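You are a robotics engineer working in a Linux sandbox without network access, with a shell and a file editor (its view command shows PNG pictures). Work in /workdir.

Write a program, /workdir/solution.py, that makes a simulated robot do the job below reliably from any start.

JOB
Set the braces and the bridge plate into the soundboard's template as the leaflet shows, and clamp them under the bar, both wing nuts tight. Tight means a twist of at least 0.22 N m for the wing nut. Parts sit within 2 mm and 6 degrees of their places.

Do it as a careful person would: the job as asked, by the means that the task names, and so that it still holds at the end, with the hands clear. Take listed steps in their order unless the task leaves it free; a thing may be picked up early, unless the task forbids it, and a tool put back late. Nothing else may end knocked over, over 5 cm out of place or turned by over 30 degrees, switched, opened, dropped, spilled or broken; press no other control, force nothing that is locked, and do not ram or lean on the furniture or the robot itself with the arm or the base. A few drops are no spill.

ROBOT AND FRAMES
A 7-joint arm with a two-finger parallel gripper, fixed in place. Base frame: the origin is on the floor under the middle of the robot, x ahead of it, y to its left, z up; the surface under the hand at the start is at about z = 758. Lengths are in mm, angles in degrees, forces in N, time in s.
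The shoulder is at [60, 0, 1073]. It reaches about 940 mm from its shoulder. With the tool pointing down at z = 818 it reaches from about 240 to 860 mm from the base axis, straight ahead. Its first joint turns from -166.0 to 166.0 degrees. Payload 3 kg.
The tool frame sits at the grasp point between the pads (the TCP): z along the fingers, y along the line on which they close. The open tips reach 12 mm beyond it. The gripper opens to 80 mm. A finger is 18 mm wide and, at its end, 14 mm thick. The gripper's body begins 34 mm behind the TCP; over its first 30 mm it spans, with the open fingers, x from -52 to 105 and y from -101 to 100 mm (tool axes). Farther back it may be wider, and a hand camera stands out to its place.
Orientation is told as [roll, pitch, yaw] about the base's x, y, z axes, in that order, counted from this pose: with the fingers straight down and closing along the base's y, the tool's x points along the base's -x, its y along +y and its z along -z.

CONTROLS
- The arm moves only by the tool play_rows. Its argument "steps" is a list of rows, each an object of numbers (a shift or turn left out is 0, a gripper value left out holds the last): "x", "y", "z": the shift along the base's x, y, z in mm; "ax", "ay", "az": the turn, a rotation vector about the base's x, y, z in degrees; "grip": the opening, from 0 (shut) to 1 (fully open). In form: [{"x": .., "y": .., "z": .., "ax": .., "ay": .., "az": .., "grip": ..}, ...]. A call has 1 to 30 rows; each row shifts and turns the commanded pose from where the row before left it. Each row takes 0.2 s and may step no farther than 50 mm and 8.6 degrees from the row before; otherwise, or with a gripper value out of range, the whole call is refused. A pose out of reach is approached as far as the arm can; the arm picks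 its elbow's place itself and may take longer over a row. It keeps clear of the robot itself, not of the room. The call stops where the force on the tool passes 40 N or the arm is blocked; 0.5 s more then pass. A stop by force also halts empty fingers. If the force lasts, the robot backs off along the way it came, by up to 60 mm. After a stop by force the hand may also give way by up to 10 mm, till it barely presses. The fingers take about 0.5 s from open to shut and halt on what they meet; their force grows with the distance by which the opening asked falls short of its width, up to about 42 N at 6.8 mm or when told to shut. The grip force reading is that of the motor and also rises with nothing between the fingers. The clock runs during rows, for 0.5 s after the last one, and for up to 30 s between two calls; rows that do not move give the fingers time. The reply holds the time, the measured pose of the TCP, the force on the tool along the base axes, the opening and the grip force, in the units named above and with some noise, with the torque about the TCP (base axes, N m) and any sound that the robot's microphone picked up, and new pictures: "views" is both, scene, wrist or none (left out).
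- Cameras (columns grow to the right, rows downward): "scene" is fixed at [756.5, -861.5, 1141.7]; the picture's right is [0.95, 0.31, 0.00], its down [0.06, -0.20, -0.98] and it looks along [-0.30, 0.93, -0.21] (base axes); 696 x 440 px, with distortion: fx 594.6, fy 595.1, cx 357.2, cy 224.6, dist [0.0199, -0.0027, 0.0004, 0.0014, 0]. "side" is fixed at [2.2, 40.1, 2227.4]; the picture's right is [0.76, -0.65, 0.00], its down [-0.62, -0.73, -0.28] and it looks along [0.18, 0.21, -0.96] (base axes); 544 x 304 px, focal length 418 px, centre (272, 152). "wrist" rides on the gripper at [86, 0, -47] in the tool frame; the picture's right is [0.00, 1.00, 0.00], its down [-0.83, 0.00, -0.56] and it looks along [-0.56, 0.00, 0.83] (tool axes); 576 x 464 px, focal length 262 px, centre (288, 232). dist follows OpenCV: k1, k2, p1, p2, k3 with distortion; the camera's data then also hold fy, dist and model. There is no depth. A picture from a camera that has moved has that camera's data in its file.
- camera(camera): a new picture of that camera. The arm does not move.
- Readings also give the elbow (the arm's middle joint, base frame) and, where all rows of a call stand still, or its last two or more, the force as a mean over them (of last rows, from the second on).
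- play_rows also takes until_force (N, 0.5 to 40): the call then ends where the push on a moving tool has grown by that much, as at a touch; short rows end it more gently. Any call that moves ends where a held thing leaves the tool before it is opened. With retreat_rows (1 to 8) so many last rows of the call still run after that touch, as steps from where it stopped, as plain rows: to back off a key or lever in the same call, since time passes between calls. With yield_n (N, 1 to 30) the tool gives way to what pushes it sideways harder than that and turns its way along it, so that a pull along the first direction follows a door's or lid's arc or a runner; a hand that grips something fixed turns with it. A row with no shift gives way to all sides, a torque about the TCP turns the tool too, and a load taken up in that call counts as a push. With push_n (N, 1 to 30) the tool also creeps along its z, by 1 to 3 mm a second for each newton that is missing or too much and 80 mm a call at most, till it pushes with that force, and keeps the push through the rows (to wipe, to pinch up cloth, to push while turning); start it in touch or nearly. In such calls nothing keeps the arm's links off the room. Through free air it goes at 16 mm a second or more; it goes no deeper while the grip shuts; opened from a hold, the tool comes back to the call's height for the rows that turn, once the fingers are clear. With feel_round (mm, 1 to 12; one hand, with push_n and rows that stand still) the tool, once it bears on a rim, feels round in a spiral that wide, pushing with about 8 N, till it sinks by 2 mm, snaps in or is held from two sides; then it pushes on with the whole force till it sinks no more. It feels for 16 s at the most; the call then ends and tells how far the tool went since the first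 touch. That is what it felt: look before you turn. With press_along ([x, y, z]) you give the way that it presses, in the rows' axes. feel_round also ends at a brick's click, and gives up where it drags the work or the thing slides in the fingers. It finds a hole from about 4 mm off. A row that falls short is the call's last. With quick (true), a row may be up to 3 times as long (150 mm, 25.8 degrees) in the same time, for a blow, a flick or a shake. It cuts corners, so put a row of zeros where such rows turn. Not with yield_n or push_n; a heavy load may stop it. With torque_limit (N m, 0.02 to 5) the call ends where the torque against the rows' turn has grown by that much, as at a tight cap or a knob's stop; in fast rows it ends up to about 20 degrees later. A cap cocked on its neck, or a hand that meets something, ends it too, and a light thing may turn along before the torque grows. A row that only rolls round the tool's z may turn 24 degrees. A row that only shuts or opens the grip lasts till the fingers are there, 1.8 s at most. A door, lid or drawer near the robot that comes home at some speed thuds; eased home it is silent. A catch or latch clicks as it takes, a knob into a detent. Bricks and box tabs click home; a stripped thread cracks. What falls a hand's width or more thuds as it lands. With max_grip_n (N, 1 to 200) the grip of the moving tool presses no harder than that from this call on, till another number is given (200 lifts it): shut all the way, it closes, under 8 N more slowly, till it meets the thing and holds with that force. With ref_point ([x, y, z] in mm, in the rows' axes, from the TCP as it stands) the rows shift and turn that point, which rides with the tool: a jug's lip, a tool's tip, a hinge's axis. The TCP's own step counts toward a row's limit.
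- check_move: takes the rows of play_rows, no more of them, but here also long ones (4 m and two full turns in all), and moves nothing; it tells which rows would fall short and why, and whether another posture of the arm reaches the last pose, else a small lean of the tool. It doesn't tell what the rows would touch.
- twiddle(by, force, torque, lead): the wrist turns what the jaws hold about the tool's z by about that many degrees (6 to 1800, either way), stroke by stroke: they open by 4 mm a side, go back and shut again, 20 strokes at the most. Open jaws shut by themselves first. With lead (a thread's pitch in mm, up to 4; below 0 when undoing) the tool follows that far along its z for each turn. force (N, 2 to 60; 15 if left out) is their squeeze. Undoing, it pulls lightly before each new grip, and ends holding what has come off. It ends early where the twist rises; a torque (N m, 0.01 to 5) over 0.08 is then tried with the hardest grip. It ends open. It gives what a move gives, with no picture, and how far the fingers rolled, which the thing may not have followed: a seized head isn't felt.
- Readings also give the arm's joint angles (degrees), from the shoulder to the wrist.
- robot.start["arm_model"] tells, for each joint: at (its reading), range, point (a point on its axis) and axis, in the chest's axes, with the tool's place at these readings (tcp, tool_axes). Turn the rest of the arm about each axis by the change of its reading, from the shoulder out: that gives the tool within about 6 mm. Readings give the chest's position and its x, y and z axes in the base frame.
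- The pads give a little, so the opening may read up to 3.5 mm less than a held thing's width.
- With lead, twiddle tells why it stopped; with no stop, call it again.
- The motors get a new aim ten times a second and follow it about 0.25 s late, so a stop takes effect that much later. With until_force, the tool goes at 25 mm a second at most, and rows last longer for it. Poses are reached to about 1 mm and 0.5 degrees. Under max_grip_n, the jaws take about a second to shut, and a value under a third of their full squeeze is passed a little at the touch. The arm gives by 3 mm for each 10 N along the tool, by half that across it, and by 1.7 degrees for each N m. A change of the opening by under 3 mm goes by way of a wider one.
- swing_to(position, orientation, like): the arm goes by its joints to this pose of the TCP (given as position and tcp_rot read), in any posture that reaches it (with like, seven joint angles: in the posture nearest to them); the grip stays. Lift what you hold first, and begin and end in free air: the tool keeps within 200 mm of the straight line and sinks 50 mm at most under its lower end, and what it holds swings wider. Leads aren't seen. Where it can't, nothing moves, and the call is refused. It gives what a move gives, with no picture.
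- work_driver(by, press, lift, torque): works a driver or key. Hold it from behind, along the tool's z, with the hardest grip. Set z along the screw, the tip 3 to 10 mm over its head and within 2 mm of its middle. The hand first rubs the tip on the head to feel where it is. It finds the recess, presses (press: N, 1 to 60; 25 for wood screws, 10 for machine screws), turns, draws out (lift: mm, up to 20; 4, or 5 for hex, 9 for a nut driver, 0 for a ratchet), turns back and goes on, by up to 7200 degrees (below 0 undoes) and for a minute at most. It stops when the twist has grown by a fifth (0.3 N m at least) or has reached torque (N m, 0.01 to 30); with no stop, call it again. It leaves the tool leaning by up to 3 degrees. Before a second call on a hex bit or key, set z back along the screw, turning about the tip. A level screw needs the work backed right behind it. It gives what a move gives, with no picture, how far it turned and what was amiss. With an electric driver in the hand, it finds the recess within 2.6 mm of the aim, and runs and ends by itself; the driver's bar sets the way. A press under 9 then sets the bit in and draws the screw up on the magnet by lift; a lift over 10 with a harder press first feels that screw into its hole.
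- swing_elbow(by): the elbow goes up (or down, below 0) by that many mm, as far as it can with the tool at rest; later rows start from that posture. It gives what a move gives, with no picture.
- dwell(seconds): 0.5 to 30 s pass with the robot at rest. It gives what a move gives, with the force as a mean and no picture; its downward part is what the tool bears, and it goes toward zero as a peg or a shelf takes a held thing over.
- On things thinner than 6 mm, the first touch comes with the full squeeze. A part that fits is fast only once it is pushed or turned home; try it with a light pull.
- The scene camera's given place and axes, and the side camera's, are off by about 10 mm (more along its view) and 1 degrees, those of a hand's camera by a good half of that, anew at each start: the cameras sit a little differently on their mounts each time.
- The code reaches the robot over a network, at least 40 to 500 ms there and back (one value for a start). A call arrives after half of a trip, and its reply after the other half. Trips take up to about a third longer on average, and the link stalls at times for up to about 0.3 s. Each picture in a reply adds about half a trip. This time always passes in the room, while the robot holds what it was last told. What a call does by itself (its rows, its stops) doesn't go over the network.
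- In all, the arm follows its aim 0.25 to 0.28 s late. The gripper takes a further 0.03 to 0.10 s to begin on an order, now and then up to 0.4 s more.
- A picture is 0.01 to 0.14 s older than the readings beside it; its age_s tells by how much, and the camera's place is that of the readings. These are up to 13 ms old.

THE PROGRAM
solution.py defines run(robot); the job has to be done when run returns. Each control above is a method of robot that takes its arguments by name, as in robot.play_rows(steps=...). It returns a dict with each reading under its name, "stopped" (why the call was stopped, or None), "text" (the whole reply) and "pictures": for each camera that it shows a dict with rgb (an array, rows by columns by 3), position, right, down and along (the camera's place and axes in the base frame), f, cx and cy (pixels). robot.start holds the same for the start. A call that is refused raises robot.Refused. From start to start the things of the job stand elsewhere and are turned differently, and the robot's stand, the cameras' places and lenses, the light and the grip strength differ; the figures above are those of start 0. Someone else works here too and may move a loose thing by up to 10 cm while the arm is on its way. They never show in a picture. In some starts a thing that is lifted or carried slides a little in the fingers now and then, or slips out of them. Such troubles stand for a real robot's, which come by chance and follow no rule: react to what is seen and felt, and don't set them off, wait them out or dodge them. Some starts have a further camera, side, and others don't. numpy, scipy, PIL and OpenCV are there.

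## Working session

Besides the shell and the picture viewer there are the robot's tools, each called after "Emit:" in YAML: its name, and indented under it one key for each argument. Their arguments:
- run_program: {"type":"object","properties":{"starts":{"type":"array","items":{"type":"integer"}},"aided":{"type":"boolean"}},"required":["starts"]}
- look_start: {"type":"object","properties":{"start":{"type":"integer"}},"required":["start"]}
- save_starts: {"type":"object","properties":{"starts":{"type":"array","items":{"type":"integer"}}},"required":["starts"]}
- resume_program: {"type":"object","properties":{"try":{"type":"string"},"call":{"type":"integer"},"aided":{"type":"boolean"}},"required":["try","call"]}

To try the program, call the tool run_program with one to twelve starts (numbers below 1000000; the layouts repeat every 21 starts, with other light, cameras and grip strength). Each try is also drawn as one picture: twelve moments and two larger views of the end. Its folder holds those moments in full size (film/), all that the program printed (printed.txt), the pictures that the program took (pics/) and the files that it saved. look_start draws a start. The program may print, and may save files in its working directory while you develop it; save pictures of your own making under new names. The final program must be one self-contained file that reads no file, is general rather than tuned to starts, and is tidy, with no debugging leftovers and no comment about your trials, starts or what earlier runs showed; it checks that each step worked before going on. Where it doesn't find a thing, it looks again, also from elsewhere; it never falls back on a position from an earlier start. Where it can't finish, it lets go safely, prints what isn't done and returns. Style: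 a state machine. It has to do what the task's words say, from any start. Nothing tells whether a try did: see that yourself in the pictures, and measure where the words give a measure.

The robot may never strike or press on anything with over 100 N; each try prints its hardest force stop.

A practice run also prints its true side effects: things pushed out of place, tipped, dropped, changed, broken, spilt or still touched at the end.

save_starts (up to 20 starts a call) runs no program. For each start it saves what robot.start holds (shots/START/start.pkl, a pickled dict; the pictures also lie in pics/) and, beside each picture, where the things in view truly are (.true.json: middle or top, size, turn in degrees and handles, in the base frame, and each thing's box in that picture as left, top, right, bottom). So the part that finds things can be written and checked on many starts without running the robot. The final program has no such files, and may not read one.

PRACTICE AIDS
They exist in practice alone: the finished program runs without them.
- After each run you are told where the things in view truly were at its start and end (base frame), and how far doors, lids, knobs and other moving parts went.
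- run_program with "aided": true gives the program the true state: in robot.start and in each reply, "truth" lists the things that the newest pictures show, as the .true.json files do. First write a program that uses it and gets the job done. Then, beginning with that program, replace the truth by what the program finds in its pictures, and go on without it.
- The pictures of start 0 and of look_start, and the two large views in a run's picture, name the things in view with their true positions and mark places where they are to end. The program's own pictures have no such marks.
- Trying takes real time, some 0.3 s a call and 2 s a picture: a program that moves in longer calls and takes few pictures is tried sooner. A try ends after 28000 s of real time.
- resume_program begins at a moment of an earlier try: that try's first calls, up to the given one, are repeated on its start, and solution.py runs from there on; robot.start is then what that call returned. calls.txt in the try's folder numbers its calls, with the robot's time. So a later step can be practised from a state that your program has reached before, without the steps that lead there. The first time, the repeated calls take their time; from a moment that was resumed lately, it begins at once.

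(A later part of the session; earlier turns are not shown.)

```bash
cd /workdir && cat dev/src/60_job.py
```

```text
# ---------------------------------------------------------------------------- the job

# Poses of the hand: x, y, z, heading, pitch.
CALIBRATION_POSES = [(0, -40, 250, 90, 15), (-30, -20, 170, 170, 10), (40, 0, 140, 90, 28),
                     (40, -70, 130, 90, -10), (100, -20, 170, 10, 10)]
SURVEY_POSES = [(250, -170, 250, 90, 12), (460, -170, 250, 80, 12), (450, 60, 250, 70, 12),
                (260, 70, 250, 80, 12), (-240, -150, 250, 90, 12), (-400, -150, 250, 105, 12),
                (-330, 40, 250, 110, 12)]
BOARD_POSES = [(-110, -50, 170, 90, 18), (0, 40, 170, 90, 18), (110, -50, 170, 90, 18),
               (0, -170, 170, 90, 12)]
SEARCH_SHIFTS = [(0, 0, 0, 0, 0), (50, 40, -40, -25, 5), (-50, 40, -40, 25, 5)]
NOTCH_TRIALS = (0, 0, 0.5, -0.5, 0, 1, -1, 0.5, -0.5, 1.5, -1.5, 0, 2, -2, 1, -1, 2.7, -2.7)
PARKING_POSE = (0, -60, 330, 90, 0)
LOOKING_GAP = 70.0
TURNING_GAP = 50.0
MAX_SETBACKS = 10
MAX_ROUNDS = 16
MAX_STROKES = 20
NUT_SEAT = BLOCK_TOP + CLAMP.height
TIGHT = 0.4
LIGHT_GRIP, FULL_GRIP = 7, 200


def seats_for(kind, seat):
    """The poses in which a part fits its seat."""
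    yaws = range(0, 360, 30) if kind is NUT else (0,) if kind.mark or kind is PLATE else (0, 180)
    return [seat @ pose(yaw=yaw) for yaw in yaws]


def offset_from(thing, seat):
    """How far the ends and the top of a part are from a seat at most, along x, y and z."""
    kind = thing.kind
    points = [(-kind.length / 2, 0, 0), (kind.length / 2, 0, 0), (0, 0, kind.height)]
    return np.abs(apply(thing.pose, points) - apply(seat, points)).max(0)


def is_seated(thing, seat):
    kind = thing.kind
    if kind is NUT or kind.toppled_from:
        return False
    return min(offset_from(thing, way).max() for way in seats_for(kind, seat)) < (3 if kind is CLAMP else 1.8)


def shows_seated(thing, views):
    """Whether some views show a part in the seat that it is meant to have."""
    seen, support = fit_in_seat(thing.kind, thing.pose, views)
    return support > 0.45 and is_seated(seen, thing.pose)


def approach_height(kind):
    """How high above its seat a part is clear of what it has to go into."""
    return {BLUE: 23, CLAMP: STUD_TOP - BLOCK_TOP + 8}.get(kind, 10)


class Job:
    """A state machine. Each state is a method that does its work and returns the next state."""

    def __init__(self, robot):
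        self.arm = Arm(robot)
        self.steps = [*SLOTS, (CLAMP, CLAMP_SEAT), *((NUT, pose(x, 0, STUD_TOP)) for x in STUD_X)]
        self.slack_nuts = []    # the nuts on the studs that have yet to be found tight
        self.bench = None
        self.views = []
        self.part = self.grasp = self.slide = None
        self.hold = None        # the tool's pose in the frame of the part that it holds
        self.trail = []         # poses round which the part in work is to be looked for
        self.sources = {}       # for each kind, where a part of it was lifted from
        self.in_doubt = False   # whether the parts in the slots need a look
        self.suspects = []      # those of them that did not look seated
        self.setbacks = self.rounds = self.surveys = 0

    def run(self):
        state = self.find_board
        while state:
            try:
                state = state()
            except (Trouble, self.arm.robot.Refused) as trouble:
                print(f'{state.__name__}: {trouble}')
                self.setbacks += 1
                if state == self.finish:
                    break
                state = self.recover if self.setbacks <= MAX_SETBACKS else self.finish
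        undone = [kind.name for kind, _ in self.steps] + ['tightening a wing nut'] * len(self.slack_nuts)
        if undone:
            print('Not done:', ', '.join(undone))

    # ------------------------------------------------------------------------ helpers

    @property
    def held(self):
        return Thing(self.part.kind, self.arm.tool @ inv(self.hold))

    def travel(self, goal, gap=None):
        """Takes the hand to a pose, gently if it holds something."""
        arm = self.arm
        hand = np.r_[BODY_POINTS, finger_points(round(arm.gap)), finger_points(gap or 0)]
        if self.bench is None:
            path = arc(arm.aim, goal, arm.shoulder)
        elif self.hold is None:
            path = plan_route(arm.aim, goal, self.bench.room(), arm.shoulder, hand, 45)
        else:
            load = Thing(self.part.kind, inv(self.hold)).underside
            path = plan_route(arm.aim, goal, self.bench.room(), arm.shoulder, np.r_[hand, load], 20)
            self.trail += [tool @ inv(self.hold) for tool in path]
        arm.follow(path, [gap])
        arm.raise_elbow()

    def look_from(self, poses):
        views = []
        for tool in poses:
            self.travel(drawn_in(tool, self.arm.shoulder, self.bench and self.bench.room()), FULL_GAP)
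            views.append(self.arm.look())
        return views

    def look_round(self, place, span, sides=(-55, 55)):
        """Views from above of a stretch of some length along a pose's x axis."""
        yaw = bearing(place[:3, 0])
        heading = min((yaw, yaw + 180), key=lambda heading: abs(
            wrist_turn(hand_pose(*place[:3, 3], heading), self.arm.shoulder)))
        return self.look_from([pose(*place[:3, 3], heading) @
                               hand_pose(15 - 0.2 * span + 40 * (side == 0), side, 60 + 0.3 * span, 0)
                               for side in sides])

    def hover(self, hold):
        """Comes above a way to touch the part, and makes sure that the part is still there."""
        tool, room, fingers = self.part.stance @ hold, self.bench.room(), finger_points(LOOKING_GAP)
        height = next((h for h in (50, 65) if room.admits(raised(tool, h), fingers, 5)), 80)
        self.trail = [self.part.pose]
        self.travel(raised(tool, height), LOOKING_GAP)
        view = self.arm.look()
        slack = (0, 1, 0, 0, 0, 1) if self.part.kind is CLAMP else (1.5, 1.5, 0, 0, 0, 2)
        seen, support = fit(self.part, [view], slack, (6, 3, 1.5))
        if self.part.kind is NUT:
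            wings = wing_contrasts(seen.pose, [view])
            support *= wings[[-1, 0, 1]].max() > 0.65 * wings.max()
        if support < 0.15 / (1 if self.part.kind is NUT else 1 + self.setbacks):
            raise Trouble(f'the {self.part.kind.name} is not where it was')
        self.part.pose = seen.pose
        self.surveys = 0
        return seen.stance @ hold

    def come_near(self, tool, gap):
        """Sets the opening, and comes down to just above all that lies round the fingers' goal."""
        arm = self.arm
        above = raised(tool, 6 - self.bench.room().headroom(apply(tool, finger_points(gap)), 8))
        arm.set_gap(gap)
        arm.follow([*line(arm.aim, above, 20), above])
        arm.correct(above, 0.7)

    def come_down(self, tool, gap):
        self.come_near(tool, gap)
        self.arm.lower(tool[2, 3], 5, 5)
        if self.arm.tool[2, 3] > tool[2, 3] + 3:
            raise Trouble('something is in the way of the fingers')
        self.arm.correct(tool, 0.9)

    def check_grip(self):
        if not -3.6 < self.arm.gap - self.grasp.width < (4 if self.grasp.aside else 1.5):
            raise Trouble(f'the {self.part.kind.name} is not between the fingers')

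    def let_go(self):
        self.trail, self.hold = [self.held.pose], None
        self.arm.set_gap(self.grasp.width + 2 * RELEASE_SLACK)
        self.arm.rise(40)

    def step_done(self, thing):
        self.bench.seated.append(thing)
        self.steps.pop(0)
        self.trail = []
        self.setbacks = self.rounds = 0

    def candidates(self):
        """The loose things that the next step can use."""
        return [thing for thing in self.bench.loose if thing.kind in postures(self.steps[0][0])]

    # ------------------------------------------------------------------------ looking

    def find_board(self):
        arm = self.arm
        azimuth = bearing(arm.tool[:3, 3] - arm.shoulder)
        board = spot_board(arm.first_view) if not self.setbacks else None
        for radius, turn in product((420, 540), (0, 35, -35, 70, -70, 105, -105)):
            if board is not None:
                break
            place = arm.shoulder + apply(pose(yaw=azimuth + turn), (radius, 0, 0))
            self.travel(hand_pose(*place, azimuth + turn, 10))
            board = spot_board(arm.look())
        if board is None:
            raise Trouble('the template is not seen')
        arm.adopt(board, arm.stated_mount)
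        return self.calibrate

    def calibrate(self):
        self.views = self.look_from([hand_pose(*numbers) for numbers in CALIBRATION_POSES])
        self.arm.adopt(*calibrate(self.views, self.arm.board))
        return self.survey

    def survey(self):
        """Looks over the whole bench, each time from other places."""
        shift = SEARCH_SHIFTS[self.surveys % len(SEARCH_SHIFTS)]
        poses = SURVEY_POSES + (BOARD_POSES if self.bench else [])
        views = self.views + self.look_from([hand_pose(*np.add(numbers, shift)) for numbers in poses])
        self.views = []
        self.surveys += 1
        self.bench = self.bench or Bench(views)
        wanted = [kind for kind, _ in self.steps]
        self.bench.update(views, wanted)
        if len(self.candidates()) == wanted.count(wanted[0]):
            return self.choose
        seated = Thing(*self.steps[0])
        near = views_of(seated, views)
        found = [(seated, 1)] if seated.kind is not NUT and near and shows_seated(seated, near) else []
        for trail in filter(None, [self.trail, *self.bench.leads()]):
            near = near_views(views, np.mean([place[:3, 3] for place in trail], axis=0))
            if len(near) > 1:
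                found.append(trace(wanted[0], trail, near, self.bench.terrain()))
        if not found:
            return self.choose
        self.part = max(found, key=lambda pair: pair[1])[0]
        self.trail = [self.part.pose]
        return self.search

    def search(self):
        """Looks closely round the trail for the next step's part."""
        kind, seat = self.steps[0]
        points = np.array([place[:3, 3] for place in self.trail])
        middle = pose(*points.mean(0)[:2], min(points[:, 2].min(), 30), bearing(self.trail[-1][:3, 0]))
        span = min(kind.length + norm(np.ptp(points[:, :2], axis=0)) + 30, 330)
        views = self.look_round(middle, span, (-70, 0, 70))
        self.bench.loose = [thing for thing in self.bench.loose if thing is not self.part]
        terrain = self.bench.terrain()
        thing, support = trace(kind, self.trail, views, terrain)
        if kind is not NUT and norm((middle - seat)[:2, 3]) < 60:
            in_seat, its_support = fit_in_seat(kind, seat, views)
            if its_support > support - 0.05 and can_rest(in_seat, terrain):
                thing, support = in_seat, its_support
        found = support > (0.3 if kind is NUT else 0.45)
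        if found:
            self.bench.add(thing)
        return self.choose if found or self.surveys else self.survey

    def choose(self):
        """Picks the part for the next step, and the way to get hold of it."""
        self.rounds += 1
        if self.rounds > MAX_ROUNDS or not self.steps + self.slack_nuts:
            return self.finish
        self.arm.unwind(hand_pose(*PARKING_POSE))
        if self.slack_nuts:
            return self.run_nut_down
        kind, seat = self.steps[0]
        seats, shoulder = seats_for(kind, seat), self.arm.shoulder
        rooms = {thing: self.bench.room(thing) for thing in self.candidates()}
        for thing in rooms:
            if is_seated(thing, seat):
                self.bench.loose.remove(thing)
                self.step_done(Thing(kind, seat))
                return self.choose
        if self.suspects:
            return self.reopen
        if not rooms:
            print(f'The {kind.name} is not found.')
            return self.survey if self.surveys < len(SEARCH_SHIFTS) else self.finish
        if self.in_doubt:
            return self.inspect
        goals = {thing: goals_for(thing, seats, room, shoulder) for thing, room in rooms.items()}
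        grasps = {thing: plan_grasp(thing, goals[thing], room, shoulder) for thing, room in rooms.items()}
        self.part = min(grasps, key=lambda thing: (
            thing.pose[2, 3] < 5, grasps[thing].cost if grasps[thing] else np.inf))
        self.grasp = grasps[self.part]
        if self.grasp and self.grasp.cost < EASY + max(5 - 3 * self.setbacks, 0):
            return self.take
        return self.make_room(goals[self.part], rooms[self.part])

    def make_room(self, goals, room):
        """Without an easy grasp, a part that has fallen is rather lifted aside, any other slid."""
        part, shoulder, floor = self.part, self.arm.shoulder, self.bench.floor(self.part)
        has_fallen = part.pose[2, 3] > BOARD_TOP - 2 or part.kind.toppled_from
        stopovers = [place for place in clearings(part.kind, room)
                     if plan_grasp(Thing(part.kind, place), goals, room, shoulder, EASY)]

        def ease(moved):
            grasp = (plan_grasp(moved, goals, room, shoulder, EASY) or
                     has_fallen and plan_detour(moved, stopovers, room, shoulder, EASY))
            return grasp and EASY - grasp.cost

        def nearness(moved):
            gain = norm(part.pose[:2, 3] - shoulder[:2]) - norm(moved.pose[:2, 3] - shoulder[:2])
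            return gain > 45 and gain

        limit = self.grasp.cost if self.grasp else np.inf
        self.grasp = plan_detour(part, stopovers, room, shoulder, limit) or self.grasp
        if self.grasp and has_fallen and self.setbacks % 3 != 2:
            return self.take
        self.slide = plan_slide(part, room, floor, shoulder, ease)
        if not self.slide and self.grasp:
            return self.take
        self.slide = self.slide or plan_slide(part, room, floor, shoulder, nearness)
        if not self.slide:
            raise Trouble(f'the hand has no room at the {part.kind.name}')
        return self.slide_clear

    def inspect(self):
        """Looks over the parts in the slots. Once the bar is on, all but the finger braces lie under it."""
        views = self.look_from([hand_pose(*numbers) for numbers in BOARD_POSES])
        bar_is_on = self.steps[0][0] is NUT
        self.suspects = [thing for thing in self.bench.seated
                         if (thing.kind is FINGER or not bar_is_on) and not shows_seated(thing, views)]
        self.in_doubt = False
        return self.choose

    def reopen(self):
        """Goes back to the step of a part that may have left its slot."""
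        self.part = self.suspects.pop()
        self.bench.seated.remove(self.part)
        self.steps.insert(0, (self.part.kind, self.part.pose))
        self.trail = [self.part.pose]
        return self.search

    # ------------------------------------------------------------------------ handling

    def slide_clear(self):
        """Slides a part that the fingers cannot get round into the open."""
        arm, part = self.arm, self.part
        slide, shift, goal = self.slide
        tool = self.hover(slide.hold)
        self.trail += line(part.pose, goal, 5)
        if slide.play:
            self.come_down(tool, slide.gap)
            start = arm.aim
            arm.play(line(start, shift @ start, 5), until_force=8)
            arm.follow(line(arm.aim, start, 3)[:1])
        elif slide.pinch:
            self.come_down(tool, slide.gap)
            arm.grip(LIGHT_GRIP)
            arm.play(line(arm.aim, raised(shift @ arm.aim, 1), 5), until_force=8)
            arm.set_gap(slide.gap)
        else:
            self.come_near(tool, slide.gap)
            if not arm.lower(tool[2, 3] - 4, 2) or arm.tool[2, 3] > tool[2, 3] + 3:
                raise Trouble(f'the top of the {part.kind.name} is not felt')
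            arm.press([arm.aim] * 4, 7)
            top = arm.aim
            for stage in line(top, shift @ top, 16):
                arm.press(line(arm.aim, raised(stage, arm.aim[2, 3] - top[2, 3]), 4), 7)
                if arm.tool[2, 3] < top[2, 3] - 3:
                    break
        arm.rise(30)
        return self.search

    def take(self):
        arm, part, grasp = self.arm, self.part, self.grasp
        self.in_doubt |= part.pose[2, 3] > BOARD_TOP + 1
        self.come_down(self.hover(grasp.hold), grasp.gap)
        if part.kind.tilt:
            arm.lower(arm.tool[2, 3] - 4, 3, 0.7)
        arm.grip(LIGHT_GRIP if part.kind.tilt else FULL_GRIP)
        self.check_grip()
        offset = step_between(grasp.hold, inv(part.stance) @ arm.tool)
        self.hold = pose(offset[0], 0, offset[2]) @ grasp.hold
        self.bench.loose.remove(part)
        if part.kind is BLUE and offset_from(part, grasp.seat)[:2].max() < 8:
            return self.press_home
        self.sources[part.kind] = part.stance
        arm.rise(12)
        self.check_grip()
        return self.carry

    def carry(self):
        kind = self.part.kind
        if kind is NUT and not self.grasp.aside:
            stud = self.steps[0][1][:3, 3]
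            turn = self.stroke_end(stud) + 180 - heading_and_lean(self.hold)[0]
            self.grasp.seat = pose(*stud, turn)
            for place in way_round_board(self.held.pose[:2, 3], stud):
                turn = bearing(place - self.arm.shoulder[:2]) + 45 - heading_and_lean(self.hold)[0]
                self.travel(pose(*place, 22, turn) @ self.hold)
        self.travel(raised(self.grasp.seat @ self.hold, approach_height(kind)))
        if self.grasp.aside:
            return self.put_aside
        return {PLATE: self.ease_in, BLUE: self.cross, NUT: self.start_nut}.get(kind, self.seat)

    def line_up(self, attempt):
        """Brings the held part just above its seat. Returns the tool's pose for the seated part."""
        arm, height = self.arm, approach_height(self.part.kind)
        if attempt:
            arm.rise(self.grasp.seat[2, 3] + height - self.held.pose[2, 3])
        self.check_grip()
        goal = self.grasp.seat @ self.hold
        above = raised(goal, height - 3)
        arm.follow([*line(arm.aim, above, 10), above])
        arm.correct(above, 0.5)
        return goal

    def put_aside(self):
        """Lets go of a part in the open, or where a toppled one tips back onto its foot."""
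        kind, place = self.part.kind, self.grasp.seat
        self.arm.lower(self.line_up(0)[2, 3] - 14, 3)
        self.arm.rise(1)
        self.let_go()
        if place[2, 3] == BOARD_TOP:
            self.trail = [landing(kind, place).pose]
        return self.search

    def push_in(self, slack):
        """Lowers the held part and feels round wherever it bears on a rim. Tells whether it is down."""
        arm, goal = self.arm, self.grasp.seat @ self.hold
        home = goal[2, 3]
        for _ in range(4):
            arm.lower(home - 3, 3)
            before = arm.tool[2, 3]
            if before > home + 1:
                arm.press([arm.aim] * 2, 8, feel_round=4 if self.part.kind is CLAMP else 3)
            if norm((arm.tool - goal)[:2, 3]) > 5:
                break
            if arm.tool[2, 3] < home + slack:
                return True
            if arm.tool[2, 3] > before - 1.5:
                break
        return False

    def seat(self):
        for attempt in range(3):
            self.line_up(attempt)
            if self.push_in(1 + 0.5 * attempt):
                return self.check_seated
        self.in_doubt = True
        raise Trouble(f'the {self.part.kind.name} does not go into its place')

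    def ease_in(self):
        """Leads the plate round a small spiral under a light push.

        It is so thin that the fingertips meet the template before its sinking can be felt.
        """
        arm, goal = self.arm, self.line_up(0)
        arm.lower(goal[2, 3] - 2, 2, 1)
        middle = raised(goal, arm.aim[2, 3] - goal[2, 3])
        spiral = [apply(pose(yaw=900 * share), (1.8 * share, 0, 0)) for share in np.linspace(0, 1, 27) ** 0.6]
        arm.press([*(pose(*point) @ middle for point in spiral), middle, middle], 4)
        arm.rise(1.2)
        return self.check_seated

    def cross(self):
        """Meshes the notches of the cross braces, one direction after the other.

        Dragged across its width, the red brace would roll over. So the blue one is set down beside
        the red one's notch until its own takes hold, and only then slid along the red one.
        """
        arm, seat, home = self.arm, self.grasp.seat, self.line_up(0)[2, 3]
        for along in NOTCH_TRIALS:
            above = seat @ pose(along, 3, RED.height + 2) @ self.hold
            arm.rise(above[2, 3] - arm.tool[2, 3])
            arm.correct(above, 0.4)
            arm.lower(home + 4, 2, 1)
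            if arm.tool[2, 3] < home + NOTCH_DEPTH + 3:
                break
        else:
            self.in_doubt = True
            raise Trouble('the notches of the cross braces do not mesh')
        for sweep in (-2.6, 2):
            if arm.tool[2, 3] < home + 1.5:
                break
            beside = (inv(seat) @ self.held.pose)[1, 3]
            past, centred = (pose(*seat[:3, 1] * (across - beside)) @ arm.aim for across in (sweep, 0))
            arm.press([arm.aim, *line(arm.aim, past, 0.6), past, past, *line(past, centred, 0.6)], 4)
        self.push_in(1)
        return self.check_seated

    def press_home(self):
        """Seats the blue brace from where it hangs at the crossing."""
        arm, goal = self.arm, self.grasp.seat @ self.hold
        for _ in range(2):
            arm.play(line(arm.aim, raised(goal, arm.tool[2, 3] - goal[2, 3]), 1.5), until_force=5)
            if self.push_in(1.5):
                return self.check_seated
        self.in_doubt = True
        raise Trouble(f'the {BLUE.name} does not go into its place')

    def check_seated(self):
        self.let_go()
        self.in_doubt |= self.steps[1][0] is CLAMP
        self.part = Thing(self.part.kind, self.grasp.seat)
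        self.bench.loose.append(self.part)
        views = self.look_round(self.part.pose, min(self.part.kind.length, 230))
        return self.choose if shows_seated(self.part, views) else self.search

    # ------------------------------------------------------------------------ the nuts

    def stroke_end(self, stud):
        """The heading at which a clockwise stroke of the wrist ends."""
        return bearing(stud - self.arm.shoulder) - 45

    def start_nut(self):
        """Sets the nut on its stud and turns it under a light push until the thread takes it."""
        arm, axis = self.arm, self.grasp.seat[:2, 3]
        for attempt in range(3):
            goal = self.line_up(attempt)
            arm.lower(goal[2, 3] - 7, 3)
            if attempt:
                arm.press([arm.aim] * 2, 5, feel_round=2)
            arm.press(screw(arm.aim, axis, 180, 0, 8), 4)
            if arm.tool[2, 3] < goal[2, 3] - 3.5:
                nut = Thing(NUT, pose(*axis, self.held.pose[2, 3], bearing(self.held.pose[:3, 0])))
                arm.set_gap(TURNING_GAP)
                self.hold = None
                self.step_done(nut)
                self.slack_nuts = [thing for thing in self.bench.seated[::-1] if thing.kind is NUT]
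                return self.run_nut_down
            arm.rise(approach_height(NUT))
            arm.follow(screw(arm.aim, axis, -180, 0, 8))
        raise Trouble('the wing nut does not go onto its stud')

    def run_nut_down(self):
        """Half a turn at a time, with the fingers on the hub, until the nut is tight."""
        arm, nut = self.arm, self.slack_nuts[0]
        axis, last = nut.pose[:2, 3], self.stroke_end(nut.pose[:3, 3])

        def tool_at(turn):
            return hand_pose(*axis, NUT_SEAT + TIP + 4, last + turn)

        def turn_left():
            return (heading_and_lean(arm.aim)[0] - last + 60) % 360 - 60

        if norm(arm.tool[:2, 3] - axis) > 15 or arm.tool[2, 3] > STUD_TOP + 30:
            self.travel(raised(tool_at(90), 40), TURNING_GAP)
            arm.lower(tool_at(90)[2, 3], 5, 5)
        arm.follow(line(arm.aim, tool_at(turn_left()), 5))
        arm.correct(tool_at(turn_left()), 0.5)
        for _ in range(MAX_STROKES):
            turn = (bearing(nut.pose[:3, 0]) - last - 30) % 180 + 30
            arm.follow(screw(arm.aim, axis, turn_left() - turn, arm.aim[2, 3] - tool_at(0)[2, 3], 22.5))
            arm.play([arm.aim], [0])
            if arm.gap < NUT.width - 4:
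                self.bench.seated.remove(nut)
                self.slack_nuts = []
                self.steps.insert(0, (NUT, pose(*axis, STUD_TOP)))
                self.trail = [nut.pose]
                raise Trouble('the wing nut has come off its stud')
            pace = 22.5 if nut.pose[2, 3] > NUT_SEAT + 2.5 else 9
            tight = (arm.play(screw(arm.aim, axis, turn, turn * THREAD_PITCH / 360, pace), torque_limit=0.2)
                     and self.tighten(axis, turn_left() + 15))
            z = nut.pose[2, 3] - (turn - turn_left()) * THREAD_PITCH / 360
            nut.pose = pose(*axis, max(z, NUT_SEAT), last + turn_left())
            arm.set_gap(TURNING_GAP)
            if tight and z < NUT_SEAT + 4:
                arm.rise(45)
                self.slack_nuts.pop(0)
                return self.choose
            if tight:
                break
        raise Trouble('the wing nut does not get tight on the bar')

    def tighten(self, axis, angle):
        """Turns on in small steps, by an angle at most. Tells whether the nut is tight."""
        arm = self.arm
        for tool in screw(arm.aim, axis, max(angle, 3), 0, 3):
            if arm.reading['torque'][2] > TIGHT - 0.05 and arm.twist() > TIGHT:
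                return True
            arm.follow([tool])
        return False

    # ------------------------------------------------------------------------ trouble and end

    def clear_hand(self):
        """Sets what the hand holds down where it came from, and lifts the empty hand."""
        arm = self.arm
        if self.hold is not None and arm.gap > self.grasp.width - 3.6:
            kind, room = self.part.kind, self.bench.room()
            ways = [place @ self.hold for place in (self.sources[kind], *clearings(kind, room))]
            back = next((tool for tool in ways if within_reach(tool, arm.shoulder) and
                         room.admits(tool, finger_points(self.grasp.gap), 1)), ways[0])
            self.travel(raised(back, 15))
            arm.lower(back[2, 3] - 4, 3)
            self.let_go()
        elif self.hold is not None:
            self.trail = last_stretch(self.trail, self.held.pose)
        elif arm.gap > 1:
            arm.set_gap(arm.gap + 2 * RELEASE_SLACK)
        self.hold = None
        arm.rise(max(130 - arm.tool[2, 3], 0) if self.bench else 0)

    def recover(self):
        had_part = self.hold is not None
        self.clear_hand()
        if self.bench is None:
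            self.arm.adopt(np.eye(4), self.arm.stated_mount)
            return self.find_board
        self.arm.unwind(hand_pose(*PARKING_POSE))
        if self.slack_nuts:
            return self.run_nut_down
        near_first = self.steps[0][0] is NUT
        return self.search if self.trail and (had_part or self.setbacks % 2 == near_first) else self.survey

    def finish(self):
        try:
            self.clear_hand()
        except Trouble:
            self.arm.lower(TIP, 3, 5)
            self.arm.set_gap(self.arm.gap + 2 * RELEASE_SLACK)
            self.hold = None
        if self.bench:
            self.travel(hand_pose(*PARKING_POSE), FULL_GAP)


def run(robot):
    Job(robot).run()
```

Emit:
run_program:
  starts: [257,258,259,260,261,262,263,264]

```text
start 257: the program ran to its end; ended at 1170 s after 636 calls; force stops 1, the hardest at 40 N; side effects: none; picture: runs/057_start257/film.png
truly, at the start (base frame, mm): red-marked cross brace middle [702.0, 397.0, 748.0], turned -7.0 degrees; blue-marked cross brace middle [515.0, 440.0, 748.0], turned 0.0 degrees; wide shoulder brace middle [394.0, 480.0, 748.0], turned -5.0 degrees; long tone bar middle [390.0, 534.0, 748.0], turned 13.0 degrees; short tone bar middle [668.0, -264.0, 748.0], turned 140.0 degrees; finger brace middle [540.0, -362.0, 746.0], turned -109.0 degrees; finger brace middle [473.0, -375.0, 746.0], turned 95.0 degrees; finger brace middle [426.0, -382.0, 746.0], turned -61.0 degrees; finger brace middle [550.0, -216.0, 746.0], turned -95.0 degrees; flat neck graft middle [398.0, -276.0, 744.0], turned -43.0 degrees; bridge plate middle [481.0, -253.0, 756.0], turned 3.0 degrees; clamp bar middle [348.0, 0.0, 749.0], turned 85.0 degrees; wing nut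 middle [572.0, -158.0, 750.0], turned 81.0 degrees; wing nut middle [308.0, -283.0, 750.0], turned 118.0 degrees
truly, at the end (base frame, mm): red-marked cross brace middle [504.0, 123.0, 768.0], turned -45.0 degrees; blue-marked cross brace middle [547.0, 123.0, 768.0], turned -135.0 degrees; wide shoulder brace middle [525.0, -6.0, 768.0], turned 0.0 degrees; long tone bar middle [531.0, 218.0, 768.0], turned -165.0 degrees; short tone bar middle [512.0, 250.0, 768.0], turned -162.0 degrees; finger brace middle [589.0, 122.0, 767.0], turned -45.0 degrees; finger brace middle [461.0, 122.0, 767.0], turned -135.0 degrees; finger brace middle [432.0, 151.0, 767.0], turned 45.0 degrees; finger brace middle [618.0, 150.0, 767.0], turned -45.0 degrees; flat neck graft middle [525.0, -33.0, 765.0], turned 0.0 degrees; bridge plate middle [526.0, 168.0, 763.0], turned -90.0 degrees; clamp bar middle [526.0, 119.0, 785.0], turned 90.0 degrees; wing nut middle [525.0, -82.0, 804.0], turned -50.0 degrees; wing nut middle [525.0, 322.0, 804.0], turned -75.0 degrees; leaflet middle [838.0, 82.0, 873.0], turned -92.0 degrees
carry: the part has left the hand
seat: the short tone bar does not go into its place
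carry: the part has left the hand
carry: the part has left the hand

start 258: the program ran to its end; ended at 925 s after 494 calls; force stops 0; side effects: none; picture: runs/057_start258/film.png
truly, at the start (base frame, mm): red-marked cross brace middle [670.0, -154.0, 748.0], turned -43.0 degrees; blue-marked cross brace middle [682.0, -102.0, 748.0], turned 137.0 degrees; wide shoulder brace middle [734.0, -107.0, 748.0], turned -47.0 degrees; long tone bar middle [717.0, 30.0, 748.0], turned -178.0 degrees; short tone bar middle [126.0, -457.0, 748.0], turned -90.0 degrees; finger brace middle [254.0, -277.0, 746.0], turned -74.0 degrees; finger brace middle [160.0, -372.0, 746.0], turned 91.0 degrees; finger brace middle [138.0, -559.0, 746.0], turned -153.0 degrees; finger brace middle [1.0, -626.0, 746.0], turned -90.0 degrees; flat neck graft middle [181.0, -627.0, 744.0], turned -160.0 degrees; bridge plate middle [297.0, -708.0, 756.0], turned -19.0 degrees; clamp bar middle [430.0, -106.0, 749.0], turned 40.0 degrees; wing nut middle [286.0, -572.0, 750.0], turned 61.0 degrees; wing nut middle [233.0, -670.0, 750.0], turned -171.0 degrees; tone knob middle [-60.0, -661.0, 749.0], turned -135.0 degrees
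truly, at the end (base frame, mm): red-marked cross brace middle [443.0, -340.0, 768.0], turned -90.0 degrees; blue-marked cross brace middle [473.0, -370.0, 768.0], turned 180.0 degrees; wide shoulder brace middle [367.0, -447.0, 768.0], turned -45.0 degrees; long tone bar middle [530.0, -293.0, 768.0], turned 150.0 degrees; short tone bar middle [539.0, -255.0, 768.0], turned -27.0 degrees; finger brace middle [543.0, -401.0, 767.0], turned -90.0 degrees; finger brace middle [413.0, -269.0, 767.0], turned -180.0 degrees; finger brace middle [412.0, -310.0, 767.0], turned -180.0 degrees; finger brace middle [503.0, -401.0, 767.0], turned -90.0 degrees; flat neck graft middle [347.0, -465.0, 765.0], turned 135.0 degrees; bridge plate middle [490.0, -323.0, 763.0], turned -135.0 degrees; clamp bar middle [455.0, -357.0, 785.0], turned 45.0 degrees; wing nut middle [313.0, -500.0, 804.0], turned 46.0 degrees; wing nut middle [599.0, -214.0, 804.0], turned -108.0 degrees; leaflet middle [698.0, -495.0, 873.0], turned -134.0 degrees

start 259: the program ran to its end; ended at 1157 s after 584 calls; force stops 0; side effects: none; picture: runs/057_start259/film.png
truly, at the start (base frame, mm): red-marked cross brace middle [293.0, 635.0, 748.0], turned -121.0 degrees; blue-marked cross brace middle [276.0, 766.0, 748.0], turned 64.0 degrees; wide shoulder brace middle [89.0, 657.0, 748.0], turned -51.0 degrees; long tone bar middle [189.0, 836.0, 748.0], turned 23.0 degrees; short tone bar middle [435.0, 207.0, 748.0], turned 138.0 degrees; finger brace middle [780.0, 38.0, 746.0], turned 125.0 degrees; finger brace middle [648.0, 17.0, 746.0], turned -135.0 degrees; finger brace middle [715.0, 206.0, 746.0], turned 7.0 degrees; finger brace middle [621.0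, 92.0, 746.0], turned 74.0 degrees; flat neck graft middle [739.0, 135.0, 744.0], turned 42.0 degrees; bridge plate middle [775.0, 283.0, 756.0], turned 52.0 degrees; clamp bar middle [382.0, 325.0, 749.0], turned -45.0 degrees; wing nut middle [823.0, 309.0, 750.0], turned -35.0 degrees; wing nut middle [672.0, 275.0, 750.0], turned 68.0 degrees
truly, at the end (base frame, mm): red-marked cross brace middle [481.0, 444.0, 768.0], turned 0.0 degrees; blue-marked cross brace middle [511.0, 474.0, 768.0], turned -90.0 degrees; wide shoulder brace middle [588.0, 367.0, 768.0], turned -135.0 degrees; long tone bar middle [433.0, 530.0, 768.0], turned -120.0 degrees; short tone bar middle [396.0, 538.0, 768.0], turned 63.0 degrees; finger brace middle [543.0, 503.0, 767.0], turned -180.0 degrees; finger brace middle [543.0, 543.0, 767.0], turned 180.0 degrees; finger brace middle [412.0, 412.0, 767.0], turned 90.0 degrees; finger brace middle [452.0, 412.0, 767.0], turned 90.0 degrees; flat neck graft middle [606.0, 348.0, 765.0], turned 45.0 degrees; bridge plate middle [465.0, 491.0, 763.0], turned -45.0 degrees; clamp bar middle [498.0, 456.0, 785.0], turned -45.0 degrees; wing nut middle [641.0, 313.0, 804.0], turned 112.0 degrees; wing nut middle [356.0, 599.0, 804.0], turned 130.0 degrees; leaflet middle [721.0, 652.0, 873.0], turned -53.0 degrees
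take: the finger brace is not where it was

start 260: the program ran to its end; ended at 1137 s after 579 calls; force stops 0; side effects: none; picture: runs/057_start260/film.png
truly, at the start (base frame, mm): red-marked cross brace middle [172.0, 613.0, 748.0], turned -140.0 degrees; blue-marked cross brace middle [135.0, 646.0, 748.0], turned 39.0 degrees; wide shoulder brace middle [158.0, 801.0, 748.0], turned -164.0 degrees; long tone bar middle [20.0, 741.0, 748.0], turned 102.0 degrees; short tone bar middle [564.0, 168.0, 748.0], turned 135.0 degrees; finger brace middle [698.0, 172.0, 746.0], turned -79.0 degrees; finger brace middle [714.0, 383.0, 746.0], turned -115.0 degrees; finger brace middle [656.0, 92.0, 746.0], turned -23.0 degrees; finger brace middle [524.0, 103.0, 746.0], turned -152.0 degrees; flat neck graft middle [581.0, 42.0, 744.0], turned 20.0 degrees; bridge plate middle [609.0, 260.0, 756.0], turned 34.0 degrees; clamp bar middle [233.0, 322.0, 749.0], turned -44.0 degrees; wing nut middle [786.0, 240.0, 750.0], turned 26.0 degrees; wing nut middle [418.0, 139.0, 750.0], turned 124.0 degrees; bridge plate rest middle [609.0, 260.0, 747.0], turned -56.0 degrees
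truly, at the end (base frame, mm): red-marked cross brace middle [340.0, 444.0, 768.0], turned 0.0 degrees; blue-marked cross brace middle [370.0, 474.0, 768.0], turned -90.0 degrees; wide shoulder brace middle [446.0, 367.0, 768.0], turned 45.0 degrees; long tone bar middle [292.0, 529.0, 768.0], turned 60.0 degrees; short tone bar middle [255.0, 538.0, 768.0], turned -117.0 degrees; finger brace middle [270.0, 412.0, 767.0], turned -90.0 degrees; finger brace middle [310.0, 412.0, 767.0], turned -90.0 degrees; finger brace middle [400.0, 544.0, 767.0], turned 0.0 degrees; finger brace middle [400.0, 503.0, 767.0], turned -180.0 degrees; flat neck graft middle [466.0, 348.0, 765.0], turned 45.0 degrees; bridge plate middle [323.0, 489.0, 763.0], turned -45.0 degrees; clamp bar middle [358.0, 456.0, 785.0], turned -45.0 degrees; wing nut middle [500.0, 313.0, 804.0], turned 137.0 degrees; wing nut middle [214.0, 599.0, 804.0], turned 80.0 degrees; leaflet middle [574.0, 655.0, 873.0], turned -55.0 degrees
carry: the part has left the hand
carry: the part has left the hand

start 261: the program ran to its end; ended at 1063 s after 570 calls; force stops 0; side effects: none; picture: runs/057_start261/film.png
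truly, at the start (base frame, mm): red-marked cross brace middle [183.0, 468.0, 748.0], turned -130.0 degrees; blue-marked cross brace middle [145.0, 488.0, 748.0], turned 47.0 degrees; wide shoulder brace middle [167.0, 582.0, 748.0], turned 46.0 degrees; long tone bar middle [36.0, 514.0, 748.0], turned 38.0 degrees; short tone bar middle [621.0, 82.0, 748.0], turned 54.0 degrees; finger brace middle [525.0, 62.0, 746.0], turned -178.0 degrees; finger brace middle [708.0, 324.0, 746.0], turned 6.0 degrees; finger brace middle [625.0, 175.0, 746.0], turned 26.0 degrees; finger brace middle [579.0, -84.0, 746.0], turned 137.0 degrees; flat neck graft middle [732.0, 14.0, 744.0], turned -131.0 degrees; bridge plate middle [752.0, 161.0, 756.0], turned 55.0 degrees; clamp bar middle [325.0, 158.0, 749.0], turned -42.0 degrees; wing nut middle [784.0, -49.0, 750.0], turned 158.0 degrees; wing nut middle [621.0, -132.0, 750.0], turned -61.0 degrees; bridge plate rest middle [752.0, 161.0, 747.0], turned -35.0 degrees
truly, at the end (base frame, mm): red-marked cross brace middle [411.0, 302.0, 768.0], turned 0.0 degrees; blue-marked cross brace middle [441.0, 332.0, 768.0], turned -90.0 degrees; wide shoulder brace middle [516.0, 226.0, 768.0], turned -135.0 degrees; long tone bar middle [363.0, 389.0, 768.0], turned 60.0 degrees; short tone bar middle [326.0, 397.0, 768.0], turned 63.0 degrees; finger brace middle [471.0, 362.0, 767.0], turned -180.0 degrees; finger brace middle [341.0, 270.0, 767.0], turned 90.0 degrees; finger brace middle [380.0, 271.0, 767.0], turned 90.0 degrees; finger brace middle [471.0, 401.0, 767.0], turned 180.0 degrees; flat neck graft middle [536.0, 206.0, 765.0], turned -135.0 degrees; bridge plate middle [394.0, 349.0, 763.0], turned -45.0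 degrees; clamp bar middle [427.0, 315.0, 785.0], turned -45.0 degrees; wing nut middle [285.0, 457.0, 804.0], turned -64.0 degrees; wing nut middle [571.0, 172.0, 804.0], turned -62.0 degrees

start 262: the program ran to its end; ended at 1263 s after 549 calls; force stops 0; side effects: none; picture: runs/057_start262/film.png
truly, at the start (base frame, mm): red-marked cross brace middle [219.0, 539.0, 748.0], turned 42.0 degrees; blue-marked cross brace middle [115.0, 646.0, 748.0], turned 42.0 degrees; wide shoulder brace middle [217.0, 650.0, 748.0], turned 68.0 degrees; long tone bar middle [63.0, 720.0, 748.0], turned 176.0 degrees; short tone bar middle [853.0, 304.0, 748.0], turned 159.0 degrees; finger brace middle [530.0, 113.0, 746.0], turned -26.0 degrees; finger brace middle [818.0, 250.0, 746.0], turned 124.0 degrees; finger brace middle [631.0, 69.0, 746.0], turned 46.0 degrees; finger brace middle [683.0, 134.0, 746.0], turned 2.0 degrees; flat neck graft middle [729.0, -34.0, 744.0], turned 158.0 degrees; bridge plate middle [692.0, 208.0, 756.0], turned 52.0 degrees; clamp bar middle [319.0, 235.0, 749.0], turned -44.0 degrees; wing nut middle [570.0, 63.0, 750.0], turned -43.0 degrees; wing nut middle [619.0, 167.0, 750.0], turned 41.0 degrees
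truly, at the end (base frame, mm): red-marked cross brace middle [411.0, 373.0, 768.0], turned 0.0 degrees; blue-marked cross brace middle [441.0, 403.0, 768.0], turned -90.0 degrees; wide shoulder brace middle [517.0, 296.0, 768.0], turned 45.0 degrees; long tone bar middle [363.0, 459.0, 768.0], turned 60.0 degrees; short tone bar middle [326.0, 467.0, 768.0], turned 63.0 degrees; finger brace middle [471.0, 432.0, 767.0], turned 0.0 degrees; finger brace middle [381.0, 342.0, 767.0], turned 90.0 degrees; finger brace middle [341.0, 342.0, 767.0], turned 90.0 degrees; finger brace middle [471.0, 472.0, 767.0], turned 0.0 degrees; flat neck graft middle [536.0, 277.0, 765.0], turned -135.0 degrees; bridge plate middle [394.0, 419.0, 763.0], turned -45.0 degrees; clamp bar middle [428.0, 386.0, 785.0], turned -45.0 degrees; wing nut middle [285.0, 528.0, 804.0], turned 156.0 degrees; wing nut middle [571.0, 243.0, 804.0], turned 73.0 degrees; leaflet middle [626.0, 572.0, 873.0], turned -44.0 degrees
take: the wide shoulder brace is not where it was

start 263: the program ran to its end; ended at 1133 s after 526 calls; force stops 1, the hardest at 40 N; side effects: none; picture: runs/057_start263/film.png
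truly, at the start (base frame, mm): red-marked cross brace middle [654.0, 464.0, 748.0], turned -178.0 degrees; blue-marked cross brace middle [686.0, 405.0, 748.0], turned -12.0 degrees; wide shoulder brace middle [511.0, 329.0, 748.0], turned 19.0 degrees; long tone bar middle [511.0, 553.0, 748.0], turned -11.0 degrees; short tone bar middle [538.0, -235.0, 748.0], turned -40.0 degrees; finger brace middle [548.0, -345.0, 746.0], turned -98.0 degrees; finger brace middle [423.0, -303.0, 746.0], turned 69.0 degrees; finger brace middle [802.0, -131.0, 746.0], turned 68.0 degrees; finger brace middle [490.0, -313.0, 746.0], turned 166.0 degrees; flat neck graft middle [467.0, -364.0, 744.0], turned -8.0 degrees; bridge plate middle [690.0, -265.0, 756.0], turned 0.0 degrees; clamp bar middle [427.0, 57.0, 749.0], turned -91.0 degrees; wing nut middle [829.0, -279.0, 750.0], turned -143.0 degrees; wing nut middle [459.0, -230.0, 750.0], turned 104.0 degrees
truly, at the end (base frame, mm): red-marked cross brace middle [604.0, 73.0, 768.0], turned -45.0 degrees; blue-marked cross brace middle [646.0, 73.0, 768.0], turned -135.0 degrees; wide shoulder brace middle [625.0, -56.0, 768.0], turned 0.0 degrees; long tone bar middle [631.0, 168.0, 768.0], turned 15.0 degrees; short tone bar middle [611.0, 200.0, 768.0], turned 18.0 degrees; finger brace middle [717.0, 101.0, 767.0], turned -45.0 degrees; finger brace middle [533.0, 101.0, 767.0], turned 45.0 degrees; finger brace middle [561.0, 73.0, 767.0], turned 45.0 degrees; finger brace middle [689.0, 72.0, 767.0], turned 135.0 degrees; flat neck graft middle [625.0, -83.0, 765.0], turned 0.0 degrees; bridge plate middle [625.0, 119.0, 763.0], turned -90.0 degrees; clamp bar middle [626.0, 70.0, 785.0], turned -90.0 degrees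; wing nut middle [625.0, -132.0, 804.0], turned -75.0 degrees; wing nut middle [625.0, 272.0, 804.0], turned -67.0 degrees; leaflet middle [932.0, 116.0, 873.0], turned -90.0 degrees

start 264: the program ran to its end; ended at 943 s after 496 calls; force stops 0; side effects: none; picture: runs/057_start264/film.png
truly, at the start (base frame, mm): red-marked cross brace middle [132.0, 551.0, 748.0], turned 41.0 degrees; blue-marked cross brace middle [177.0, 662.0, 748.0], turned 45.0 degrees; wide shoulder brace middle [10.0, 609.0, 748.0], turned -94.0 degrees; long tone bar middle [127.0, 777.0, 748.0], turned 101.0 degrees; short tone bar middle [529.0, 153.0, 748.0], turned 42.0 degrees; finger brace middle [454.0, 82.0, 746.0], turned 52.0 degrees; finger brace middle [735.0, 225.0, 746.0], turned 94.0 degrees; finger brace middle [538.0, 20.0, 746.0], turned -157.0 degrees; finger brace middle [781.0, 114.0, 746.0], turned 130.0 degrees; flat neck graft middle [545.0, 106.0, 744.0], turned 28.0 degrees; bridge plate middle [639.0, 214.0, 756.0], turned 50.0 degrees; clamp bar middle [279.0, 263.0, 749.0], turned -46.0 degrees; wing nut middle [575.0, -24.0, 750.0], turned -93.0 degrees; wing nut middle [696.0, 305.0, 750.0], turned 45.0 degrees
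truly, at the end (base frame, mm): red-marked cross brace middle [375.0, 408.0, 768.0], turned 0.0 degrees; blue-marked cross brace middle [405.0, 437.0, 768.0], turned -90.0 degrees; wide shoulder brace middle [482.0, 332.0, 768.0], turned -135.0 degrees; long tone bar middle [327.0, 494.0, 768.0], turned 60.0 degrees; short tone bar middle [291.0, 503.0, 768.0], turned 63.0 degrees; finger brace middle [305.0, 377.0, 767.0], turned 90.0 degrees; finger brace middle [346.0, 377.0, 767.0], turned 90.0 degrees; finger brace middle [436.0, 508.0, 767.0], turned 180.0 degrees; finger brace middle [436.0, 468.0, 767.0], turned 180.0 degrees; flat neck graft middle [501.0, 313.0, 765.0], turned 45.0 degrees; bridge plate middle [358.0, 455.0, 763.0], turned -45.0 degrees; clamp bar middle [392.0, 421.0, 785.0], turned -45.0 degrees; wing nut middle [250.0, 564.0, 804.0], turned -19.0 degrees; wing nut middle [535.0, 278.0, 804.0], turned 110.0 degrees; leaflet middle [657.0, 570.0, 873.0], turned -44.0 degrees
```

```bash
cd /workdir && ls runs/057_start257 && cat dev/lg.sh && python3 dev/health.py 057 | grep -v "to \[.* 170 " | cut -c1-220 | head -80
```

```text
calls.txt
film
film.png
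joints.txt
log.pkl
log.txt
pics
printed.txt
solution.py
#!/bin/bash
# usage: lg.sh RUN FROMREGEX [n] : compact log from first match
awk -v r="$2" '$0~r{p=1} p' /workdir/runs/$1/log.txt | grep -v "to \[.* 170 \|/correct\|come_down/lower" | sed -e "s/{[^}]*}//" -e 's/play //' -e 's/in row [0-9]*: //' -e 's/the force on the tool passed its limit at 40 N (the readings are from af/STOP40/' -e 's/it sank and bears again, or is held from two sides/SANK/' -e 's/ T \[[^]]*\]//' -e 's/np.float64//g' -e 's/  */ /g' | cut -c1-${4:-170} | head -${3:-40}
057_start257 {'search': 4, 'inspect': 3, 'recover': 4} short 0 |j3| 152.8 j7 -152.2 68.4 j6 -0.5
   seated: min support (0.64, 'clamp') max off (1.06, 'clamp') hover (0.64, 'clamp') feels [['short', 4]]
    TROUBLE the part has left the hand
    trace bridge plate from [39.89 22.43 90.5 ] to [-49.25 -1.66 63. ] -90 -> [-27.6 3.27 24.39] [ -0.18 -0.09 -85.1 ] 0.89 pics [14, 15, 16]
    play check_seated/let_go/set_gap {} in row 1: the force on the tool passed its limit at 40 N (the readings are from af [ 0.1 0.1 -0.2 -0.07 0.21 0.1 ] F [ 0.15 -1.91 4.3
    TROUBLE the short tone bar does not go into its place
    trace short tone b from [383.77 143.51 2.5 ] to [383.77 143.51 2.5 ] 50 -> [383.66 143.63 -0.26] [ 0.27 0.12 49.88] 0.94 pics [34, 35, 36]
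    TROUBLE the part has left the hand
    trace finger brace from [414.08 6.5 42.5 ] to [318.22 52.2 42.2 ] 20 -> [397.27 15.1 -0.64] [ 0.3 0.15 13.67] 0.92 pics [48, 49, 50]
    TROUBLE the part has left the hand
    trace wing nut from [278.24 47.83 0. ] to [282.78 -50.61 21.6 ] 145 -> [281.71 3.84 0.3 ] [ 0.22 -0.58 152.77] 0.87 pics [74, 75, 76]
057_start258 {} short 0 |j3| 34.8 j7 -135.3 62.7 j6 -0.5
   seated: min support (0.62, 'clamp') max off (0.8, 'long') hover (0.19, 'clamp') feels []
057_start259 {'slide_clear': 1, 'put_aside': 1, 'search': 2, 'survey': 2, 'recover': 1} short 0 |j3| 46.8 j7 -151.1 60.5 j6 -0.9
   seated: min support (0.54, 'clamp') max off (1.21, 'bridge') hover (0.0, 'finger') feels []
    trace long tone ba from [-487.23 49.76 0. ] to [-436.19 29.26 0. ] 68 -> [-426.84 27.23 0.09] [ -3.97 0.18 -111.61] LYING 0.86 pics [23, 24, 25]
    trace long tone ba from [-235.5 -127. 0. ] to [-235.5 -127. 0. ] -90 -> [-234.31 -127.27 -0.37] [ 0.57 0.15 -90.53] 0.91 pics [27, 28, 29]
    TROUBLE the finger brace is not where it was
057_start260 {'search': 4, 'inspect': 2, 'recover': 2} short 0 |j3| 40.1 j7 -137.9 68.0 j6 2.2
   seated: min support (0.65, 'clamp') max off (1.84, 'finger') hover (0.47, 'long') feels []
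    TROUBLE the part has left the hand
    trace bridge plate from [222.02 52.13 90.5 ] to [115.52 48.74 88.6 ] -53 -> [126.97 50.15 24.48] [ -1.21 -0.54 -52.69] 0.85 pics [14, 15, 16]
    trace bridge plate from [-48. 0. 20.5] to [-48. 0. 20.5] -90 -> [-47.7 -0.82 20.08] [ -0.9 0.28 -90.37] 0.92 pics [24, 25, 26]
    TROUBLE the part has left the hand
    trace finger brace from [314.27 91.03 70.5 ] to [222.13 110.8 69.7 ] 3 -> [300.36 92.03 -0.12] [ 1.72 0.21 170.24] 0.93 pics [40, 41, 42]
    trace finger brace from [-30.7 92.7 20.5] to [-30.7 92.7 20.5] 45 -> [-31.39 92.79 20.71] [-0.03 0.04 45. ] 0.91 pics [65, 66, 67]
057_start261 {'slide_clear': 2, 'search': 2} short 0 |j3| 65.4 j7 -140.9 51.6 j6 -16.5
   seated: min support (0.64, 'clamp') max off (1.13, 'blue-marked') hover (0.49, 'clamp') feels []
    trace finger brace from [191.24 204.45 0. ] to [202.95 195.08 0. ] 51 -> [205.37 193.85 -0.12] [ 0.5 -0.32 51.54] 0.93 pics [35, 36, 37]
    trace finger brace from [238.48 40.96 0. ] to [248.89 51.76 -0. ] 72 -> [247.52 51.8 -0.46] [ -0.97 0.1 -108.88] 0.92 pics [42, 43, 44]
057_start262 {'survey': 2, 'recover': 1} short 0 |j3| 35.6 j7 -134.5 59.5 j6 0.4
   seated: min support (0.64, 'clamp') max off (1.03, 'clamp') hover (0.0, 'wide') feels [['finger', 2]]
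    TROUBLE the wide shoulder brace is not where it was
057_start263 {'slide_clear': 1, 'search': 1} short 0 |j3| 51.1 j7 -158.3 63.1 j6 2.8
   seated: min support (0.58, 'clamp') max off (0.85, 'blue-marked') hover (0.52, 'wide') feels []
    play check_seated/let_go/set_gap {} in row 1: the force on the tool passed its limit at 40 N (the readings are from af [ 0.8 -1. -1. -0.1 0. -0.1] F [-1.13 -0.73 7.26] T
    trace long tone ba from [-482.19 -114.11 0. ] to [-457.63 -118.76 0. ] 79 -> [-455.87 -118.57 -0.53] [ 0.6 0.23 79.16] 0.88 pics [23, 24, 25]
057_start264 {} short 0 |j3| 35.8 j7 -141.4 64.0 j6 -0.1
   seated: min support (0.57, 'clamp') max off (2.18, 'clamp') hover (0.49, 'clamp') feels []
```

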